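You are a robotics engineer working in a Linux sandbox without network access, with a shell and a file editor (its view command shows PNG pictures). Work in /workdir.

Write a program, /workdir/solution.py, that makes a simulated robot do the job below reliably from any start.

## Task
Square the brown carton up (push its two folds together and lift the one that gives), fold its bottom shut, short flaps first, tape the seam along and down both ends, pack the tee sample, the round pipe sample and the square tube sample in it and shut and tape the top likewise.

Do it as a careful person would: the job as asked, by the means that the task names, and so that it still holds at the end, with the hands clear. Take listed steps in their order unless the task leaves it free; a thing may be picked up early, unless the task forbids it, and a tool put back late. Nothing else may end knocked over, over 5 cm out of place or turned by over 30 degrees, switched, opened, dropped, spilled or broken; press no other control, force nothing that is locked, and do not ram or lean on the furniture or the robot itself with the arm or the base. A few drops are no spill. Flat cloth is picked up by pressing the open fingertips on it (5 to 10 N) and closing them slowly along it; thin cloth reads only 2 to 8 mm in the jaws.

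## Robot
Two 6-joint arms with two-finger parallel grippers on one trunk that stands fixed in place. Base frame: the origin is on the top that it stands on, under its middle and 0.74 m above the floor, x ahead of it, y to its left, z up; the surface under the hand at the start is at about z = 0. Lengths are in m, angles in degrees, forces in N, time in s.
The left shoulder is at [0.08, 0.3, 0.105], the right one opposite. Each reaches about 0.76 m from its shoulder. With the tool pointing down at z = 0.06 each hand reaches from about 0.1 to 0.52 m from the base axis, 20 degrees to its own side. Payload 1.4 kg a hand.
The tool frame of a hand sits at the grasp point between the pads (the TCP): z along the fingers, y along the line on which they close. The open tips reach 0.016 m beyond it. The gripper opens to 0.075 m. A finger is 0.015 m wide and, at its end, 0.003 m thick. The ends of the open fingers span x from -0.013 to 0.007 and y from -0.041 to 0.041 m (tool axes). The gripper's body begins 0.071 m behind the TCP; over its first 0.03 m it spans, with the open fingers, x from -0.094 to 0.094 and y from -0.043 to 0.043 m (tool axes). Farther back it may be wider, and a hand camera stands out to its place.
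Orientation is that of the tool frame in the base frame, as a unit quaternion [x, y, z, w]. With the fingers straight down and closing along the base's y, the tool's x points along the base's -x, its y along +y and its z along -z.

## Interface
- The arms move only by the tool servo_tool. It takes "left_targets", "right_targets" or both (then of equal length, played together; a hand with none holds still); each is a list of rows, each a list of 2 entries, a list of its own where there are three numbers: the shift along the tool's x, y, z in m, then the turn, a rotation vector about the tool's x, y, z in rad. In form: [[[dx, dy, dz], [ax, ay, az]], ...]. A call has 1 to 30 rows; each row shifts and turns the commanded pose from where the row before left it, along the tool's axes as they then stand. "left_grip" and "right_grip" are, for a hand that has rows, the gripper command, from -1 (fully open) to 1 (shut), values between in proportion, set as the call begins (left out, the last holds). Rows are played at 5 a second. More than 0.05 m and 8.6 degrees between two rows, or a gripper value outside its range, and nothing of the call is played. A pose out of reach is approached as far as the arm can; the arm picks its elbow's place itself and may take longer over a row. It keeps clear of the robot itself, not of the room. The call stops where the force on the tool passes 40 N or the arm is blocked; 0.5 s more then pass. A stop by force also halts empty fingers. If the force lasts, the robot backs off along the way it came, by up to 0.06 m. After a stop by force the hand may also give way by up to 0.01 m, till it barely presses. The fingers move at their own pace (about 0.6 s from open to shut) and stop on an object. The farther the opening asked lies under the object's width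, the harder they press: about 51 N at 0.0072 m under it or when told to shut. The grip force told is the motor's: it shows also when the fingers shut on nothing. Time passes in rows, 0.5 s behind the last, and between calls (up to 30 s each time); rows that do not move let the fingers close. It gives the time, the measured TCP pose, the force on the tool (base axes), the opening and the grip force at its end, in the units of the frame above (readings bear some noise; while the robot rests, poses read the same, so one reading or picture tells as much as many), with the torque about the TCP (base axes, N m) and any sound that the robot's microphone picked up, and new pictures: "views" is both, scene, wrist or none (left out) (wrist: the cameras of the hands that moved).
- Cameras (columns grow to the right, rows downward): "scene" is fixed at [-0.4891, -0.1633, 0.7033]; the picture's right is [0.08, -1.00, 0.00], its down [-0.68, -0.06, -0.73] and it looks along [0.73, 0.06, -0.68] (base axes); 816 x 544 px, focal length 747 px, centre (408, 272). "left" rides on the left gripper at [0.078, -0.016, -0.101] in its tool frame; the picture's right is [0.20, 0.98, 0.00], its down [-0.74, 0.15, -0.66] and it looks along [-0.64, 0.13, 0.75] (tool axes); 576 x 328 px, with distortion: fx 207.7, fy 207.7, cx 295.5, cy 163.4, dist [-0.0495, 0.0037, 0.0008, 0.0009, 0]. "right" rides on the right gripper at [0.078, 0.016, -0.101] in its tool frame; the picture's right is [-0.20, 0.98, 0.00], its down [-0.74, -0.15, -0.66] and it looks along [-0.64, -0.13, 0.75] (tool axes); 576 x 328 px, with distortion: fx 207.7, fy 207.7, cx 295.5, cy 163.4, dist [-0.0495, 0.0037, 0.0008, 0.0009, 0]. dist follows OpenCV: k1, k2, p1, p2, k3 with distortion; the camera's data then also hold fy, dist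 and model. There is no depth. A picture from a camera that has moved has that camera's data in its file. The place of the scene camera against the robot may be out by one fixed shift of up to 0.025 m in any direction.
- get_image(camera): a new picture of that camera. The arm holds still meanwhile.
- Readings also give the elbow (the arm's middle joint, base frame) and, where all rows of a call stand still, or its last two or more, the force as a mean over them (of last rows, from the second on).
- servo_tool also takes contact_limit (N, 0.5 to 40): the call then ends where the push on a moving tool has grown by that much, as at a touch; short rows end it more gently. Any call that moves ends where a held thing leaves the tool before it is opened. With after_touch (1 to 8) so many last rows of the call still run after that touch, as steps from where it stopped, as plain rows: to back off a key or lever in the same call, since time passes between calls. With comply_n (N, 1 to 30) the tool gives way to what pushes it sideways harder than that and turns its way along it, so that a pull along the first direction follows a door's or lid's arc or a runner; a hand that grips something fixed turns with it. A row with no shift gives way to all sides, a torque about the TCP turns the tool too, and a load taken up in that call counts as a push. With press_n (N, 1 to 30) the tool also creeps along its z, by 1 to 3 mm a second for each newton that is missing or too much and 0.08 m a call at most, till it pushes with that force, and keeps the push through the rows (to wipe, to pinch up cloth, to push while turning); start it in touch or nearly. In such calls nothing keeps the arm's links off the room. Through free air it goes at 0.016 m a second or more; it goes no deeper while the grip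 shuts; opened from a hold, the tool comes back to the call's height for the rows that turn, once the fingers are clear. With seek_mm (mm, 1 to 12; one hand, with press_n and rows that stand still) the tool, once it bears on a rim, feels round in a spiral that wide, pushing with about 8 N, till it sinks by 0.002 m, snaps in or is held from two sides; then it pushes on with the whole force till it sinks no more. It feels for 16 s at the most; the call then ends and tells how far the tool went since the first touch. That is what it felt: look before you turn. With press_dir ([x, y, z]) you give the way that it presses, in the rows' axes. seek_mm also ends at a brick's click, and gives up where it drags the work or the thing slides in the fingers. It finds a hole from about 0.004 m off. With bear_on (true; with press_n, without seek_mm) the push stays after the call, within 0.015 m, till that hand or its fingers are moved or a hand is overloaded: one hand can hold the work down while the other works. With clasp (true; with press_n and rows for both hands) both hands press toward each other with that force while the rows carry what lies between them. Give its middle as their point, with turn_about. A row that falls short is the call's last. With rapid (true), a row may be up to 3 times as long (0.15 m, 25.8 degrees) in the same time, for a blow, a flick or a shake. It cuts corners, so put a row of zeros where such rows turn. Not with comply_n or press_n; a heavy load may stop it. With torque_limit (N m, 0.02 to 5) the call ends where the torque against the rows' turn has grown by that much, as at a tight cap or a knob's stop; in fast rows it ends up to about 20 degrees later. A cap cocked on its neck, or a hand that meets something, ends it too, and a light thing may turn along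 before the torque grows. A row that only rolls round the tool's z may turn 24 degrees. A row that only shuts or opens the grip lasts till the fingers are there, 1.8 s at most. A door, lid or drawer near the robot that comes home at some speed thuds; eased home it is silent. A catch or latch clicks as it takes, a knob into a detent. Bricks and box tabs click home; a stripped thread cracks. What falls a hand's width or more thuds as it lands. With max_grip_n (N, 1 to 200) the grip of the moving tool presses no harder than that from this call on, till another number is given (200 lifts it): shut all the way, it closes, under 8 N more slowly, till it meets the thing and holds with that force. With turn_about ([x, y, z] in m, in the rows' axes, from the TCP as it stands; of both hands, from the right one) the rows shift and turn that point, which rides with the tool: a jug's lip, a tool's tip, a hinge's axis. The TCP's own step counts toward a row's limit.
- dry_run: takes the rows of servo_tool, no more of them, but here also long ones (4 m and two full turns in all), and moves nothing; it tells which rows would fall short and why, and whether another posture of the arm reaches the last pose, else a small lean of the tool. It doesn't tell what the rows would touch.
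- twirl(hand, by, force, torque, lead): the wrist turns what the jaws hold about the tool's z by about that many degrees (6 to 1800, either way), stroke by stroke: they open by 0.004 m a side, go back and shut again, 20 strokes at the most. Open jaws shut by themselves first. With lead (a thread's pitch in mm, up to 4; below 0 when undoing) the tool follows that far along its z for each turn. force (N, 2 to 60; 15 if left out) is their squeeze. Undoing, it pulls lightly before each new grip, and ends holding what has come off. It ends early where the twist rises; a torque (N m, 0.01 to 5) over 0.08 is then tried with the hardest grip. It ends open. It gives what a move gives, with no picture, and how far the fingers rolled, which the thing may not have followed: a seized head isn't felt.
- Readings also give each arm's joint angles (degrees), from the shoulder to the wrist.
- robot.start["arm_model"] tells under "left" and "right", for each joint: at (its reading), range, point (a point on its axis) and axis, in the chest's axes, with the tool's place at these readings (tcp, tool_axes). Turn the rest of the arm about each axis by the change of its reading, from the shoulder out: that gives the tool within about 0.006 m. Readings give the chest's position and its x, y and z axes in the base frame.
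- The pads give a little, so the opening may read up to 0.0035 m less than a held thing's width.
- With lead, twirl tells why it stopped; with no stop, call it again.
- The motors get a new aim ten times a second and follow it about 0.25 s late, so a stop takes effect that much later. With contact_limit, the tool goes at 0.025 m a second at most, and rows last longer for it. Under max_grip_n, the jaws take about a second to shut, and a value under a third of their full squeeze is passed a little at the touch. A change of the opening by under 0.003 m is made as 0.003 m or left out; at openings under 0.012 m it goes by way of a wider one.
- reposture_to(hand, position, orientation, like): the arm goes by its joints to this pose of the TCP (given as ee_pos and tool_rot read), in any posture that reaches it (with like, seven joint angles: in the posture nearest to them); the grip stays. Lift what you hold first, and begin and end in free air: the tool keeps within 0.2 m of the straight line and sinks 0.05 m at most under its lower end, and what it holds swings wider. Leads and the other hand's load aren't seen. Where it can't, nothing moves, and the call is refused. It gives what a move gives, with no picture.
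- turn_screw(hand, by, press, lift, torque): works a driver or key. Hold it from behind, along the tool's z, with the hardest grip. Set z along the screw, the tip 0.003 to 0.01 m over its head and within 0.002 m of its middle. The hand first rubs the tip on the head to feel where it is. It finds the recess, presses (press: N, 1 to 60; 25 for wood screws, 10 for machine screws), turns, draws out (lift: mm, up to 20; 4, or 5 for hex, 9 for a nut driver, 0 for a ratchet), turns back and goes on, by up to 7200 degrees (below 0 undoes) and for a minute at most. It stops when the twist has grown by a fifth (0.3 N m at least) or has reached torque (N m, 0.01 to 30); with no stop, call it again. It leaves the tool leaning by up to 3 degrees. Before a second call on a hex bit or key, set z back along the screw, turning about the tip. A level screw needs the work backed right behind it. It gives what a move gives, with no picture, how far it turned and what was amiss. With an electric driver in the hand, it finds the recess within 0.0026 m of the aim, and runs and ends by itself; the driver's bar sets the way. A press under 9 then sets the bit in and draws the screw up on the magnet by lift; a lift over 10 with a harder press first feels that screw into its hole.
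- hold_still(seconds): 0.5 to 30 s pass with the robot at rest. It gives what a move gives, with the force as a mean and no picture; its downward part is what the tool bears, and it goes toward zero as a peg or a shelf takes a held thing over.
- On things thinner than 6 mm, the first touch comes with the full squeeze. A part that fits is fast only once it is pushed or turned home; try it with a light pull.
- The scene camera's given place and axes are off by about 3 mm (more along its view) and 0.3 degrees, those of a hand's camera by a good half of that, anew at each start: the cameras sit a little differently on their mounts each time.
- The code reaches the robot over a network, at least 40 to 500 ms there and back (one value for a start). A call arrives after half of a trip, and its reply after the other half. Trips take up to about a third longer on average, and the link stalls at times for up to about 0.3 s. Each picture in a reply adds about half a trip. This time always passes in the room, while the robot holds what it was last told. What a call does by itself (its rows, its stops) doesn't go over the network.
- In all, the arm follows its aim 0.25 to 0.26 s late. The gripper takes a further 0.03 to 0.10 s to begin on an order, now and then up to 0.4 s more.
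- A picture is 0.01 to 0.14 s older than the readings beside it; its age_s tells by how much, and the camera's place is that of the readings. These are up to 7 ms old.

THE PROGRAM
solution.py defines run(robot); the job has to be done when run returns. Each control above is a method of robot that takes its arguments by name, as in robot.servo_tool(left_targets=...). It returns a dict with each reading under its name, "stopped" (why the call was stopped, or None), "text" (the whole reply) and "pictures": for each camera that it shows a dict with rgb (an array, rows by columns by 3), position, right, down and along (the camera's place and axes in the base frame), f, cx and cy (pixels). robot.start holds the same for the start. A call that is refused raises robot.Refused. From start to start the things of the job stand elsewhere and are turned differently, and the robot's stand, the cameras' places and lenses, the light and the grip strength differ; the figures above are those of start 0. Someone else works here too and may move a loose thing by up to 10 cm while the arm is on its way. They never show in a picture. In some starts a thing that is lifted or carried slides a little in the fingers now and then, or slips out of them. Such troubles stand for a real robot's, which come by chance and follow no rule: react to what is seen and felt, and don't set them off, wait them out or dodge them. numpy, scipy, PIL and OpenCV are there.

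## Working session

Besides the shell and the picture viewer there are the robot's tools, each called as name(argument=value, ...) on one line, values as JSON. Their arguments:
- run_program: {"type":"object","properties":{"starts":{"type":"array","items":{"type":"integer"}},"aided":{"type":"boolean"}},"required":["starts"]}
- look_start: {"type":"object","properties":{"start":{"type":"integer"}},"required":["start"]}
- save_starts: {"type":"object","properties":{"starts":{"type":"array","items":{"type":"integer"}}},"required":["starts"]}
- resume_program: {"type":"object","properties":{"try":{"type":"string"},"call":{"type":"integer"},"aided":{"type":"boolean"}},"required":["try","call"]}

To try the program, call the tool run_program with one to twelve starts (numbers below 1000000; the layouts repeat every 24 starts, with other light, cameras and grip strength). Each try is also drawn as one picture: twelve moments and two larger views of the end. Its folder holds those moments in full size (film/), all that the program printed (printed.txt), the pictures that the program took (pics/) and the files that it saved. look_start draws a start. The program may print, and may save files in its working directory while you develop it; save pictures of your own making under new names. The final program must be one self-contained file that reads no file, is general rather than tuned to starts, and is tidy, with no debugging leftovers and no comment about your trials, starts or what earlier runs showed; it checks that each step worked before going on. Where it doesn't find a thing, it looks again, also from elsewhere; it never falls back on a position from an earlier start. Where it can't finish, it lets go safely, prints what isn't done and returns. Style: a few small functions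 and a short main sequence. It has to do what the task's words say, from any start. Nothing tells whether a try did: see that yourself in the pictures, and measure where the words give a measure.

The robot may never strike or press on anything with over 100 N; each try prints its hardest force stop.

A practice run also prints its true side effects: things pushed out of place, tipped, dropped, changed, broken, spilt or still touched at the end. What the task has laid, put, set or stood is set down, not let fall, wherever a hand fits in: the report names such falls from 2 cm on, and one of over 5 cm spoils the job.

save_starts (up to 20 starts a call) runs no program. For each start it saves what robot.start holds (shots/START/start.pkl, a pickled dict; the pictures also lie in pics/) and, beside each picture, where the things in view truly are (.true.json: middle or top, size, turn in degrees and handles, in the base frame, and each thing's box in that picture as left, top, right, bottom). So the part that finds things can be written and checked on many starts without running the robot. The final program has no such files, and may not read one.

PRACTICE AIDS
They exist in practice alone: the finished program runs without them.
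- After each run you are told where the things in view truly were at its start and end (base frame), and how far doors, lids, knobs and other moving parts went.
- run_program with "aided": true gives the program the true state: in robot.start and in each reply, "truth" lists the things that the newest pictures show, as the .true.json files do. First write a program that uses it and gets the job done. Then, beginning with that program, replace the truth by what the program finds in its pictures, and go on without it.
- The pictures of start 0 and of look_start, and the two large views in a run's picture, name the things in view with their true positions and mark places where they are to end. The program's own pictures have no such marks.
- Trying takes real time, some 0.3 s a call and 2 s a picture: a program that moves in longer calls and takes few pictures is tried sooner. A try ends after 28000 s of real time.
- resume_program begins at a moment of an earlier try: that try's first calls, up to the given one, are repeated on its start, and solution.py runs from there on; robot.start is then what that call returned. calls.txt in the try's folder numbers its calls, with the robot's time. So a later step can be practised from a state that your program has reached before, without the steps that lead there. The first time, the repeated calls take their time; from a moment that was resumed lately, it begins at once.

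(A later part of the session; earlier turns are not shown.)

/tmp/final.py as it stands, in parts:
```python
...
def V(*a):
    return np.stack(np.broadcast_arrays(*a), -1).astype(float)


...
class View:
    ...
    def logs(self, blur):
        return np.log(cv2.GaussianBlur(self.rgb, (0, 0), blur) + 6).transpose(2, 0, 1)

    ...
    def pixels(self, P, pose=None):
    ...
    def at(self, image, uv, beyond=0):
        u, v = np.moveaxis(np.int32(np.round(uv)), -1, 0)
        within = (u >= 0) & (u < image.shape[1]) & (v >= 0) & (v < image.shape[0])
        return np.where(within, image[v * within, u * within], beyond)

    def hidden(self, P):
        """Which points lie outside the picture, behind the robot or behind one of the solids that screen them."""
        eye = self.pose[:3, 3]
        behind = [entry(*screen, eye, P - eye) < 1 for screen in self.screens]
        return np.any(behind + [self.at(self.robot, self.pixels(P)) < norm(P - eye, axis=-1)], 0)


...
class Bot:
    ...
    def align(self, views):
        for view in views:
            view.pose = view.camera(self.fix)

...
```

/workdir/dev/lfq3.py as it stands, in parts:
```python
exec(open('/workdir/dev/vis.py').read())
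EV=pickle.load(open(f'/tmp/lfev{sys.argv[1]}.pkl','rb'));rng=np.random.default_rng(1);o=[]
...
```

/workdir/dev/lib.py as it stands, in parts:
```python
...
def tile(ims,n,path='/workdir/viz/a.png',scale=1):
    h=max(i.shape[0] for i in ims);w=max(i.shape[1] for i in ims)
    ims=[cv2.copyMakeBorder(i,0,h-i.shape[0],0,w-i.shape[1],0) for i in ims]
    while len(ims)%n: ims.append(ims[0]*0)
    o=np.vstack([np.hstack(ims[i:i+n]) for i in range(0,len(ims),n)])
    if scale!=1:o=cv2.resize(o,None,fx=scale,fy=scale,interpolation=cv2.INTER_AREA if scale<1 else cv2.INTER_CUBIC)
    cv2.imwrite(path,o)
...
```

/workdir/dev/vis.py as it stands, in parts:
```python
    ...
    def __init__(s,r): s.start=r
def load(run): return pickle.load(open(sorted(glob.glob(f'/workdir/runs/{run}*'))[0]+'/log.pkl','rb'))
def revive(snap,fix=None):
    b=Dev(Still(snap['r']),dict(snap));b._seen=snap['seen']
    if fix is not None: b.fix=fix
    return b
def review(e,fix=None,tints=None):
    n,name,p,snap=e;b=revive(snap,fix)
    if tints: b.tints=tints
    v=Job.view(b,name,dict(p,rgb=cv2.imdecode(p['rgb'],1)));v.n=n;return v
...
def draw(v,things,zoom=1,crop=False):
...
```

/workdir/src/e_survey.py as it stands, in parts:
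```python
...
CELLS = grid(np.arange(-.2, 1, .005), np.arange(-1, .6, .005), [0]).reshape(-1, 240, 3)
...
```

View /workdir/runs/102_start117/film.png

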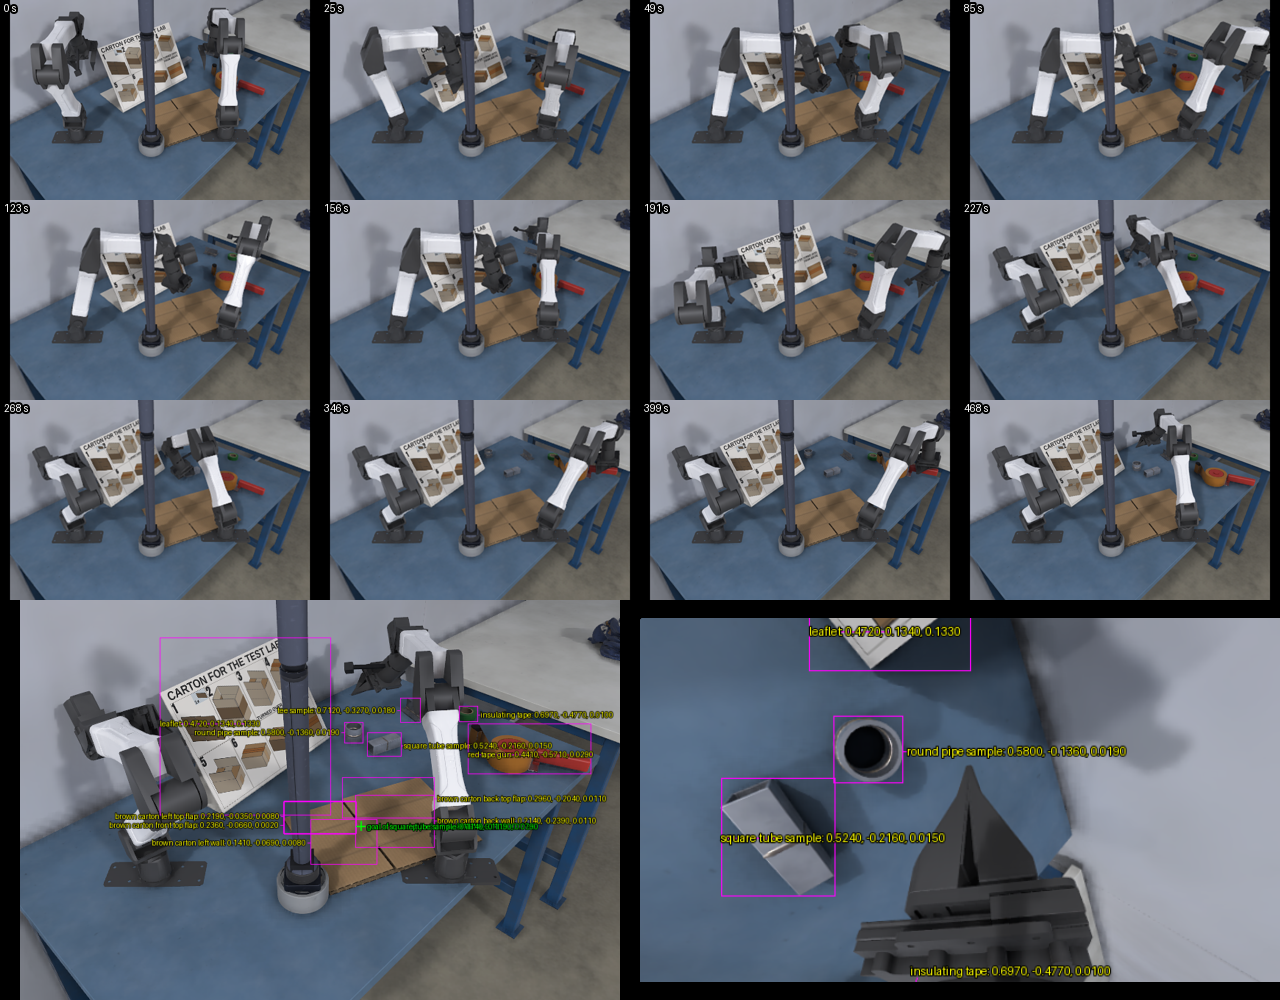

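```bash
cd /workdir; cat > /tmp/ch.py <<'E'
exec(open('/workdir/dev/vis.py').read())
lg=load(sys.argv[1]);s=lg['marks']['s0'];b=revive(s);vs=[review(e,b.fix) for e in lg['views'] if e[0]<=s['n']];b.align(vs)
B=np.array([v.at(np.subtract(*v.logs(1)[::-2]), v.pixels(CELLS)) * ~v.hidden(CELLS) for v in vs]);blue=B.max(0)
broad = cv2.morphologyEx(np.uint8(blue > .28), cv2.MORPH_OPEN, np.ones((9, 9))) > 0
far=broad&(CELLS@V(.707,.707,0)>.56);print(len(vs),[(v.n,v.name[0],int(((x>.28)&far).sum())) for v,x in zip(vs,B)])
k=np.argsort([-((x>.28)&far).sum() for x in B])[:2]
im=np.uint8(np.clip(blue*300,0,255))[...,None].repeat(3,2);im[broad,2]=255;im=cv2.resize(im.transpose(1,0,2)[::-1,::-1],(544,408))
tile([im]+[cv2.resize(draw(vs[i],[]),(576,328)) for i in k],3,scale=.75)
E
python3 /tmp/ch.py 102_start117
```

```text
27 [(1, 's', 0), (2, 'r', 0), (3, 'l', 8988), (8, 'l', 70), (11, 'r', 0), (12, 's', 0), (14, 'l', 0), (16, 'r', 0), (18, 'l', 0), (20, 'r', 0), (22, 'r', 0), (24, 'r', 0), (26, 'r', 0), (28, 'r', 0), (30, 'r', 0), (32, 'r', 0), (34, 'r', 0), (36, 'r', 0), (38, 'r', 0), (41, 'r', 0), (43, 'r', 0), (45, 'r', 0), (47, 'r', 0), (49, 'r', 0), (51, 'r', 0), (53, 'r', 0), (55, 'r', 0)]
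```

View /workdir/viz/a.png

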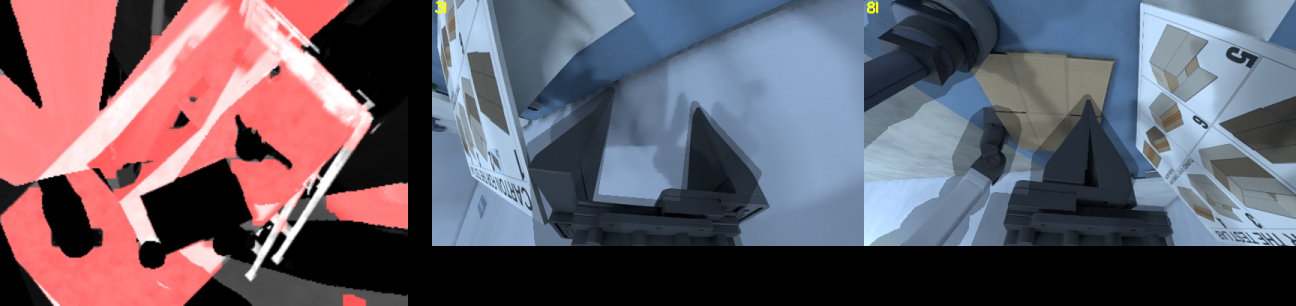

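```bash
cd /workdir; cat > /tmp/tn.py <<'E'
exec(open('/workdir/dev/vis.py').read())
for r in sorted(glob.glob('/workdir/runs/102_*')+glob.glob('/workdir/runs/09[89]_*')):
    if not os.path.exists(r+'/log.pkl'): continue
    lg=pickle.load(open(r+'/log.pkl','rb'));o=[]
    for c in ('scene',L,R):
        seq=[]
        for e in lg['views']:
            if e[1]==c and e[0]<60:
                sh,g=e[3]['tints'][c];t=f'{sh:.2f}:{np.log(g[2]/g[0]):+.2f}'
                if not seq or seq[-1]!=t: seq.append(t)
        sh,g=lg['views'][-1][3]['tints'][c]
        o.append(c[0]+' '+' '.join(seq[:3])+f' > {np.log(g[2]/g[0]):+.2f}')
    print(r[14:].replace('start',''),' | '.join(o).replace('0.','.'))
E
python3 /tmp/tn.py
```

```text
098_26 s .30:+.11 .31:+.10 .42:+.10 > +.10 | l .10:+.11 .16:+.12 .18:+.12 > +.13 | r .28:+.09 > +.08
098_27 s .33:+.13 > +.13 | l .10:+.13 .16:+.16 .20:+.17 > +.17 | r .24:+.15 > +.15
098_29 s .31:+.07 > +.07 | l .10:+.07 .18:+.08 .20:+.09 > +.08 | r .24:+.08 .28:+.07 > +.05
098_31 s .28:+.15 > +.15 | l .10:+.15 .19:+.06 .23:+.06 > +.05 | r .23:+.06 .28:+.06 > +.06
098_32 s .17:-.02 > -.03 | l .10:-.02 .15:-.01 .20:+.00 > +.01 | r .24:+.00 .25:-.01 > +.02
098_36 s .33:+.03 .41:+.02 .42:+.02 > +.02 | l .10:+.03 .20:+.01 .22:+.01 > +.04 | r .33:+.03 > +.06
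098_40 s .23:+.09 .25:+.10 .27:+.10 > +.09 | l .10:+.09 .25:+.04 > +.04 | r .12:+.14 .19:+.13 .27:+.13 > +.14
098_41 s .18:-.09 > -.08 | l .10:-.09 .28:-.11 > -.11 | r .30:-.10 .34:-.10 > -.10
098_43 s .16:+.09 > +.10 | l .10:+.09 .16:+.14 > +.14 | r .23:+.10 > +.09
098_44 s .28:-.08 .31:-.09 .33:-.09 > -.09 | l .10:-.08 .17:-.02 .18:+.01 > +.01 | r .25:-.10 .26:-.11 > -.10Traceback (most recent call last):
  File "/tmp/tn.py", line 9, in <module>
    sh,g=e[3]['tints'][c];t=f'{sh:.2f}:{np.log(g[2]/g[0]):+.2f}'
                                               ~^^^
TypeError: 'int' object is not subscriptable
```

```bash
cd /workdir; sed -i "s/sh,g=e\[3\]\['tints'\]\[c\];/sh,g=e[3]['tints'][c];g=g*np.ones(3);/" /tmp/tn.py; python3 /tmp/tn.py | tail -17
```

```text
098_47 s .10:+.00 > +.04 | l .10:+.00 .11:-.01 > -.04 | r .20:-.13 .20:-.12 > -.12
098_70 s .24:+.03 > +.01 | l .10:+.03 .15:+.02 .21:+.02 > -.01 | r .32:-.04 > -.05
099_30 s .33:-.20 > -.21 | l .10:-.20 .15:-.05 > -.05 | r .23:-.06 .25:-.06 .28:-.07 > -.07
099_39 s .22:+.11 .36:+.11 > +.11 | l .10:+.11 .20:+.11 > +.11 | r .10:+.11 > +.11
099_42 s .31:-.00 > +.00 | l .10:-.00 .20:+.02 .25:+.03 > +.03 | r .24:+.02 .26:+.01 > +.02
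099_48 s .21:-.02 > -.04 | l .10:-.02 .17:-.12 .22:-.12 > -.12 | r .25:-.01 .28:-.01 > -.03
099_49 s .31:+.00 > +.00 | l .10:+.00 .13:+.03 .24:+.03 > +.03 | r .22:-.01 .40:-.01 > -.01
099_57 s .30:+.05 .33:+.05 .34:+.05 > +.04 | l .10:+.05 .15:+.03 .19:+.02 > +.02 | r .30:+.01 .34:+.01 > +.01
099_58 s .38:+.02 > +.01 | l .11:+.04 .14:+.05 .29:+.05 > +.09 | r .16:+.01 .19:+.00 .23:+.01 > -.00
099_59 s .28:-.04 .31:-.04 .32:-.05 > -.07 | l .10:-.06 .23:-.06 .24:-.06 > -.06 | r .19:-.08 .41:-.10 > -.09
099_61 s .42:-.00 > -.01 | l .10:-.00 .19:+.04 .20:+.03 > +.03 | r .22:+.09 .23:+.10 > +.10
099_62 s .39:+.00 .45:-.00 > -.00 | l .10:+.00 .10:-.01 .19:-.02 > -.01 | r .25:-.00 .35:-.01 > +.01
099_67 s .21:-.05 .40:-.06 > -.06 | l .10:-.05 .16:-.09 .18:-.10 > -.10 | r .23:-.10 > -.09
099_71 s .25:+.03 .27:+.03 > +.03 | l .10:+.03 .10:-.05 .13:-.04 > -.06 | r .20:-.05 .21:-.05 > -.04
102_117 s .25:-.06 > -.07 | l .17:+.13 .19:-.27 .23:-.28 > -.28 | r .23:-.08 .23:-.07 .25:-.09 > -.09
102_261 s .21:-.00 .27:-.00 .33:-.01 > -.01 | l .10:-.00 .16:+.05 .19:+.06 > +.05 | r .23:+.02 .24:+.02 > +.02
102_45 s .26:+.06 .31:+.06 .35:+.06 > +.06 | l .10:+.06 .19:+.07 > +.07 | r .23:+.06 .24:+.05 > +.05
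```

```bash
cd /workdir; cat src/b_see.py; sed -n 1,200p src/c_bot.py
```

```text
# ---------------------------------------------------------------- seeing

BENCH, CARD, ORANGE, RED, GREEN, PLAIN = range(6)

# How far the readings may be off: for each arm its joints, its foot and its camera, then the scene camera's pose.
DOUBT = V(*[.6, .7, 1.1, 3, 2.2, 3, .002, .002, .005, .002, .002, .003] * 2, .013, .013, .013, .3, .3, .3)
SLOT = {L: 0, R: 12, 'scene': 24}


class View:
    """A picture, sorted into colours, with what of the robot stands in it."""

    def __init__(self, name, picture, hand=None, joints=None):
        self.name, self.lens, self.hand, self.joints = name, picture, hand, joints
        axes = np.stack([picture[k] for k in ('right', 'down', 'along')], 1)
        self.read = self.pose = T(picture['position'], Rotation.from_matrix(axes).as_matrix())
        self.rgb = np.float32(picture['rgb'])
        self.robot, self.screens = np.full(self.rgb.shape[:2], 9, np.float32), []

    def logs(self, blur):
        return np.log(cv2.GaussianBlur(self.rgb, (0, 0), blur) + 6).transpose(2, 0, 1)

    def white_balance(self):
        """How much of the bench before the robot the picture shows, and gains that give it its usual blue."""
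        P = grid(np.arange(.2, .55, .005), np.arange(-.5, .1, .005), [0])
        r, g, b = (self.at(channel, self.pixels(P[~self.hidden(P)])) for channel in self.logs(1.5))
        bench = (r - b < min(np.percentile(np.r_[r - b, 0], 15) + .15, -.15)) & (r - b > -.75)
        if not bench.any():
            return 0, np.ones(3)
        return bench.sum() / len(P), np.exp(V(-.2 - np.median((r - g)[bench]), 0, .17 - np.median((b - g)[bench])))

    def sort(self, gains):
        self.rgb *= gains
        r, g, b = self.logs(.8)
        tests = (np.minimum(g - r, g - b) > .25, r - b < -.19, r - g > np.maximum(.35, 2.2 * (g - b)), r - b > .74,
                 r - b > .27)
        self.colour = np.select(tests, [GREEN, BENCH, RED, ORANGE, CARD], PLAIN).astype(np.uint8)

    def camera(self, fix):
        """Where the camera truly is, if the readings are off by fix."""
        own = fix[SLOT[self.name]:]
        if self.name == 'scene':
            return shift(self.read, own[:3]) @ T(axes=rot(rad(own[3:6])))
        hand = shift(fk(self.name, self.joints + own[:6]), BUILT[self.name] + own[6:9] - BASE[self.name])
        return hand @ inv(self.hand) @ self.read @ T(own[9:12])

    def mask(self, balls, gap):
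        """Notes how far off the robot is in each pixel; a hand's own fingers count as 0."""
        eye, A = self.pose[:3, 3], rad(np.arange(0, 360, 30))
        for *centre, radius in sorted(balls.tolist(), key=lambda ball: -norm(ball[:3] - eye)):
            if xf(inv(self.pose), centre)[2] > radius:
                ring = xf(T(centre, frame(centre - eye, self.pose[:3, 0])), V(np.cos(A), np.sin(A), 0) * radius)
                cv2.fillConvexPoly(self.robot, np.int32(self.pixels(ring)), norm(centre - eye) - radius / 2)
        for part in hand_hulls(gap) if self.name in BASE else ():
            corners = cv2.convexHull(np.int32(self.pixels(xf(self.hand, part), self.read)))
            cv2.polylines(cv2.fillConvexPoly(self.robot, corners, 0), [corners], True, 0, 9)

    def pixels(self, P, pose=None):
        P, lens = xf(inv(self.pose if pose is None else pose), P), self.lens
        x, y = np.moveaxis(np.clip(P[..., :2] / np.maximum(P[..., 2:], 1e-4), -2.2, 2.2), -1, 0)
        k1, k2, p1, p2, k3 = lens.get('dist', np.zeros(5))
        s = x * x + y * y
        k = 1 + s * (k1 + s * (k2 + s * k3))
        x, y = x * k + 2 * p1 * x * y + p2 * (s + 2 * x * x), y * k + p1 * (s + 2 * y * y) + 2 * p2 * x * y
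        return np.stack([lens['f'] * x + lens['cx'] - .5, lens.get('fy', lens['f']) * y + lens['cy'] - .5], -1)

    def at(self, image, uv, beyond=0):
        u, v = np.moveaxis(np.int32(np.round(uv)), -1, 0)
        within = (u >= 0) & (u < image.shape[1]) & (v >= 0) & (v < image.shape[0])
        return np.where(within, image[v * within, u * within], beyond)

    def hidden(self, P):
        """Which points lie outside the picture, behind the robot or behind one of the solids that screen them."""
        eye = self.pose[:3, 3]
        behind = [entry(*screen, eye, P - eye) < 1 for screen in self.screens]
        return np.any(behind + [self.at(self.robot, self.pixels(P)) < norm(P - eye, axis=-1)], 0)


def entry(normals, offsets, eye, rays):
    """After what part of their length the rays enter a solid."""
    room, slope = offsets - normals @ eye, rays @ normals.T + 1e-12
    enter = np.where(slope < 0, room / slope, 0).max(-1)
    return np.where(enter < np.where(slope > 0, room / slope, np.inf).min(-1), enter, np.inf)


def hand_hulls(gap):
    g = gap / 2
    finger = np.array([(.007, g, .016), (-.003, g + .003, .016), (.007, g + .008, -.008), (.007, g, -.07),
                       (.007, g + .028, -.05), (-.06, g + .028, -.055), (-.06, g, -.055), (-.06, g + .028, -.08)])
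    return finger, finger * (1, -1, 1), grid((-.09, -.005), (-.044, .044), (-.068, -.11))


class Shape:
    """A prism of one colour, with points along its edges."""

    def __init__(self, outline, z0, z1, colour, step):
        A, self.colour = np.array(outline, float), colour
        B = np.roll(A, -1, 0)
        out = (B - A)[:, ::-1] * (1, -1) / norm(B - A, axis=1)[:, None]
        self.normals = np.vstack([np.c_[out, np.zeros(len(A))], Z, -Z])
        self.offsets = np.r_[(out * A).sum(1), z1, -z0]
        edges = [(V(*a, z), V(*b, z)) for a, b in zip(A, B) for z in (z0, z1)] + [(V(*a, z0), V(*a, z1)) for a in A]
        marks = [(a + (b - a) * (i + .5) / n, unit(b - a))
                 for a, b in edges for n in [round(norm(b - a) / step + .1)] for i in range(n)]
        self.points, self.ways = np.swapaxes(marks, 0, 1)


def block(lo, hi, colour, step=.012):
    return Shape([lo[:2], (hi[0], lo[1]), hi[:2], (lo[0], hi[1])], lo[2], hi[2], colour, step)


def drum(x, y, radius, z0, z1, colour, sides=24):
    A = rad(np.arange(sides) * 360 / sides)
    return Shape(np.c_[x + radius * np.cos(A), y + radius * np.sin(A)], z0, z1, colour, 7 * radius / sides)


def marks(shapes, poses):
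    return np.concatenate([xf(M, s.points) for s, M in zip(shapes, np.moveaxis(poses, -3, 0))], -2)


def cast(shapes, poses, eye, P):
    """Colour of the first shape on the way from the eye through each point (-1: none), and how far off it is."""
    depth = np.array([entry(*solid(M, s.normals, s.offsets), eye, P - eye) for s, M in zip(shapes, poses)])
    first = depth.min(0)
    return np.where(first < np.inf, V(*[s.colour for s in shapes])[depth.argmin(0)], -1), first


def outline(view, shapes, poses):
    """The marks that lie on a visible border of colours: numbers, inner colours and outward ways in the picture."""
    P, eye = marks(shapes, poses), view.pose[:3, 3]
    ways = np.concatenate([s.ways @ M[:3, :3].T for s, M in zip(shapes, poses)])
    mine = np.concatenate([[s.colour] * len(s.points) for s in shapes])
    side = np.cross(P - eye, ways)
    side *= (norm(P - eye, axis=1) / view.lens['f'] / (norm(side, axis=1) + 1e-9))[:, None]
    colour, depth = cast(shapes, poses, eye, P + V(-3, -.2, .2, 3)[:, None, None] * side)
    same, here = colour == mine, abs(depth - 1) < .008 / norm(P - eye, axis=1)
    sign = (same[0] & same[1] & here[1] & ~same[2] & ~same[3]) * 1 - (same[3] & same[2] & here[2] & ~same[1] & ~same[0])
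    keep = np.flatnonzero(sign)
    keep = keep[~view.hidden(P[keep])]
    uv = view.pixels(P[keep])
    along = view.pixels(P[keep] + ways[keep] * 1e-3) - uv
    out = along[:, ::-1] * (1, -1) / (norm(along, axis=1)[:, None] + 1e-9)
    out *= np.sign(((view.pixels(P[keep] + side[keep] * sign[keep, None]) - uv) * out).sum(1))[:, None]
    return keep, mine[keep], uv, out


def borders(view, uv, out, mine, reach):
    """How far along the outward ways the colours end, and where they clearly do."""
    t = np.arange(-reach - 5, reach + 6)
    spots = uv[:, None] + t[:, None] * out[:, None]
    inside = (view.at(view.colour, spots, 99) == mine[:, None]) * 1.
    inside[view.at(view.robot, spots) == 0] = .5
    step = sum(np.roll(inside, k, 1) - np.roll(inside, -k, 1) for k in (1, 2, 3, 4))[:, 5:-5]
    i = (step - abs(t[5:-5]) / reach).argmax(1)
    spots = np.float32(uv[:, None] + (t[5 + i, None] + np.arange(-3, 4))[..., None] * out[:, None])
    rgb = cv2.remap(view.rgb, spots, None, cv2.INTER_LINEAR)
    rgb = rgb - .7 * rgb.mean(-1, keepdims=True)
    drop = (rgb[:, 0] - rgb[:, -1])[:, None]
    share = np.clip(((rgb - rgb[:, -1:]) * drop).sum(-1) / ((drop * drop).sum(-1) + 1), 0, 1)
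    return t[5 + i] + share.sum(1) - 3.2, step.max(1) >= 3


def refine(views, shapes, place, x, spread, play):
    """Fits the numbers x, known to within their spread (a covariance), to the outlines in the views.

    place(x) gives the poses of the shapes and of the cameras; play is how far off the outlines may be at first.
    Gives x, its spread and the share of outline met."""
    prior, start, x = inv(spread), x, x.copy()
    for stage in np.geomspace(play, .0015, int(3 * np.log(play / .0015))):
        poses, cameras = place(x)
        found = []
        for view, view.pose in zip(views, cameras):
            keep, mine, uv, out = outline(view, shapes, poses)
            if len(keep):
                reach = int(4 + stage * view.lens['f'] / norm(poses[0][:3, 3] - view.pose[:3, 3]))
                off, clear = borders(view, uv, out, mine, reach)
                found.append((view, keep, out, (uv * out).sum(1) + off, clear, reach))
        if not found:
            return start, spread, 0

        def misses(x):
            poses, cameras = place(x)
            P = marks(shapes, poses)
            return np.concatenate([(view.pixels(P[keep], cameras[views.index(view)]) * out).sum(1) - seen
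                                   for view, keep, out, seen, _, _ in found])

        clear = np.concatenate([f[4] for f in found])
        width = np.concatenate([np.full(len(f[1]), f[5] / 2 - .8) for f in found])
        miss, steps = misses(x), np.sqrt(np.diag(spread)) * 1e-3
        J = np.array([(misses(x + d) - miss) / d.max() for d in np.diag(steps)]).T
        change = np.zeros(len(x))
        for _ in range(6):
            weight = clear / (1 + ((miss + J @ change) / width) ** 2) ** 2 / 4
            known = J.T @ (J * weight[:, None]) + prior
            change = -np.linalg.solve(known, J.T @ (weight * miss) + prior @ (x - start))
        x += change
    return x, inv(known), (clear & (abs(miss + J @ change) < 2)).sum() / (len(miss) + 10)


def suit(views, probes, poses):
    """How well the colours in the views suit a thing at each of the poses. A probe is points and a score per colour."""
    total = np.zeros(len(poses))
    for view in views:
        for points, scores in probes:
            P = xf(poses, points)
            uv = view.pixels(P)
            free = view.at(view.robot, uv) > norm(P - view.pose[:3, 3], axis=-1)
            total += (V(*scores)[view.at(view.colour, uv)] * free).mean(1)
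    return total


# ---------------------------------------------------------------- moving

NOTHING = np.zeros((0, 4))


def jaws(gap):
    return 1 - gap / .0375


class Bot:
    """Moves the two soft arms, allowing for their friction, their misreadings and the forces that they are to exert."""

    def __init__(self, robot):
        self.robot, self.now = robot, robot.start
        BASE.update(BUILT)
        self.fix, self.tints, ties = 0 * DOUBT, {}, np.diag(DOUBT)
        for h in BASE:                                   # the misreadings cancel where the hands begin
            i = SLOT[h]
            ties[i + 6:i + 9, i:i + 6] = -jacobian(h, self.read_joints(h))[:3] * rad(DOUBT[i:i + 6])
        self.doubt = self.prior = ties @ ties.T
        self.sent = {h: self.reading(h) for h in BASE}   # as commanded
        self.goal = {h: self.pose(h) for h in BASE}      # as meant
        self.side = {h: np.zeros(6) for h in BASE}       # which way each joint went last
        self.bias = {h: np.zeros((2, 6)) for h in BASE}  # corrections to each joint's aim, and to its slack
        self.push = {h: [] for h in BASE}                # (force, its point in the tool frame)
        self.most = dict.fromkeys(BASE, 40.)             # the hardest push that an arm does not balk at
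        self.borne = {h: [] for h in BASE}               # likewise, for the weight of what the hand holds
        self.load = dict.fromkeys(BASE, NOTHING)         # balls that fill what the hand holds
        self.solids = {}

    def call(self, control, **args):
        try:
            reply = getattr(self.robot, control)(**args)
        except self.robot.Refused as why:
            raise Trouble(f'refused: {why}')
        if control not in ('get_image', 'dry_run'):
            self.now = reply
        return reply

    def reading(self, h):
        return T(self.now[h + '_ee_pos'], Rotation.from_quat(self.now[h + '_tool_rot']).as_matrix())

    def offsets(self, h):
        return self.fix[SLOT[h]:][:6]

    def read_joints(self, h):
        return ik(h, shift(self.reading(h), BASE[h] - BUILT[h]))[0]

    def joints(self, h):
        return self.read_joints(h) + self.offsets(h)

    def pose(self, h):
        return fk(h, self.joints(h))

    def gap(self, h):
        return self.now[h + '_finger_gap']

    def heard(self, sound):
        return sound in (self.now.get('heard') or '')

    def view(self, name, picture):
        view = View(name, picture, *((self.reading(name), self.read_joints(name)) if name in BASE else ()))
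        view.pose = view.camera(self.fix)
        balls = [[(*p, r + .006) for p in np.linspace(a, b, 16)] for a, b, r in stand().values()]
        balls.append([(-.2, 0, .64, .09)])
        for h in BASE:
            P, r, _, _ = self.balls(h, self.joints(h))
            balls.append(np.c_[P, r + .012][np.r_[9:len(r) - 11, -9:0] if h == name else slice(None)])
        view.mask(np.vstack(balls), self.gap(name) if name in BASE else 0)
        known = self.tints.get(name, (.1, self.tints.get('scene', (0, 1))[1]))
        self.tints[name] = max(known, view.white_balance(), key=lambda tint: tint[0])
        view.sort(self.tints[name][1])
        return view

    def look(self, *cameras):
        return [self.view(c, self.call('get_image', camera=c)['pictures'][c]) for c in cameras or SLOT]

    def align(self, views):
        for view in views:
            view.pose = view.camera(self.fix)

    def correct(self, fix, doubt):
        """Takes over a better guess at the misreadings."""
        for h in BASE:
            q = ik(h, self.goal[h])[0] + fix[SLOT[h]:][:6] - self.offsets(h)
            BASE[h] = BUILT[h] + fix[SLOT[h] + 6:][:3]
            self.goal[h] = fk(h, q)
        self.fix, self.doubt = fix, doubt + np.diag(DOUBT ** 2) * .001

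    def leads(self, h, path):
        """Joint angles along the path, and how far beyond them to aim against friction and for the hand's push."""
        joints, margin = ik(h, [self.goal[h]] + path)
        if margin[1:].min() < -2:
            raise Blocked(f'the {h} hand cannot reach there')
        sides = [self.side[h]]
        for step in np.diff(joints, axis=0):
            sides.append(np.clip(sides[-1] + step / .2, -1, 1))
        self.side[h], q, (bias, more) = sides[-1], joints[1:], self.bias[h]
        pushes = [(force / max(1, norm(force) / self.most[h]), at) for force, at in self.push[h]] + self.borne[h]
        return q, (slack(q) + more) * sides[1:] + bias + sum(lead(h, q, *push) for push in pushes)

    def rows(self, aims):
        """The arguments that take the hands through these poses."""
        return {h + '_targets': [[D[:3, 3].tolist(), rotvec(D[:3, :3]).tolist()]
                                 for D in inv([self.sent[h], *poses[:-1]]) @ poses] for h, poses in aims.items()}

    def aims(self, paths):
        """What to command for the paths, leading them by less where the robot would not allow it."""
        def led(share):
            return {h: shift(fk(h, np.clip(q + ahead * share - self.offsets(h), LO[h], HI[h])), BUILT[h] - BASE[h])
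                    for h, (q, ahead) in plan.items()}

        plan = {h: self.leads(h, path) for h, path in paths.items()}
        roomy = min(self.own_room(h, q + ahead).min() for h, (q, ahead) in plan.items()) > .015
        for share in (1, .85, .7, .5, .3):
            some = {h: poses[::-1 - len(poses) // 30][::-1] for h, poses in led(share + .05).items()}
            if roomy or 'short by' not in self.call('dry_run', **self.rows(some))['text']:
                return led(share)
        raise Blocked('the arms would meet the robot')

    def play(self, paths, grips=()):
        """Plays a list of poses for one hand or both."""
        n = max(map(len, paths.values()))
        aims = self.aims({h: list(p) + [p[-1]] * (n - len(p)) for h, p in paths.items()})
        poses = {h: [self.sent[h]] for h in paths}
        for i in range(n):
            k = max(len(line(poses[h][-1], aims[h][i], .048, 8.3)) for h in paths)
            for h, done in poses.items():
                done += [lerp(done[-1], aims[h][i], (j + 1) / k) for j in range(k)]
        self.goal.update({h: path[-1] for h, path in paths.items()})
        for i in range(1, len(poses[h]), 30):
            part = {h: poses[h][i:i + 30] for h in paths}
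            reply = self.call('servo_tool', **self.rows(part), **{h + '_grip': g for h, g in dict(grips).items()})
            self.sent.update({h: part[h][-1] for h in paths})
            if reply['stopped'] or 'approached as far' in reply['text']:
                sagged = 'blocked' in reply['text'] and any(self.borne[h] and not self.push[h] for h in paths)
                for h in BASE if reply['stopped'] else paths:
                    self.resume(h, reply)
                raise Trouble(reply['stopped']) if reply['stopped'] and not sagged else Short('a hand fell short')

    def resume(self, h, reply):
        """Starts afresh from where the hand was when a call ended early. A stop halts both hands."""
        self.now = reply
        self.relax(h)
        self.sent[h], self.goal[h] = self.reading(h), self.pose(h)
        self.call('reposture_to', hand=h, position=self.now[h + '_ee_pos'], orientation=self.now[h + '_tool_rot'])

    def move(self, h, goal, step=.03, wait=0, grip=None):
        self.play({h: line(self.goal[h], goal, step) + [goal] * wait}, {} if grip is None else {h: grip})

    def moves(self, goals, step=.03):
        self.play({h: line(self.goal[h], goal, step) for h, goal in goals.items()})

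    def nudge(self, h, d, step=.03):
        self.move(h, shift(self.goal[h], d), step)

    def hold(self, rows=3):
        """Both hands stay, with whatever push they have been given."""
        self.play({h: [self.goal[h]] * rows for h in BASE})

    def grip(self, h, value):
        with suppress(Short):
            self.move(h, self.goal[h], wait=3, grip=value)

    def press(self, h, force, at=END):
        self.push[h] = [(force, at)]
        self.move(h, self.goal[h], wait=2)

    def bear(self, h, force):
        """Builds the push up bit by bit. Where the arm balks at that, it is spared the full force from then on."""
        before = self.push[h][0][0]
        for push in np.linspace(before, force, int(norm(force - before) / 2) + 2)[1:]:
            self.push[h] = [(push, END)]
            try:
                self.move(h, self.goal[h], wait=1)
            except Trouble:
                self.most[h] = max(13, min(self.most[h], norm(push)) - 2)
                raise

    def lag(self, h):
        return ik(h, self.goal[h])[0] - self.joints(h)

    def settle(self, *hands):
        """Takes out what is left between the goals and the readings."""
        for _ in range(3):
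            hands = [h for h in hands if (V(*dist(self.pose(h), self.goal[h])) > (.0012, 1)).any()]
            for h in hands:
                lag = self.lag(h) * (abs(self.lag(h)) > .12)
                self.bias[h] += .4 * lag * (np.ones(6), self.side[h])
                self.side[h] = np.where(lag, np.sign(lag), self.side[h])
            if hands:
                self.play({h: [self.goal[h]] for h in hands})

    def follow(self, paths, within=.005, tries=4):
        """Plays the paths against some load, and pushes on till these hands have got to their ends."""
        rest = {h: [self.goal[h]] for h in BASE if self.push[h]}
        for _ in range(tries):
            self.play({**rest, **paths})
```

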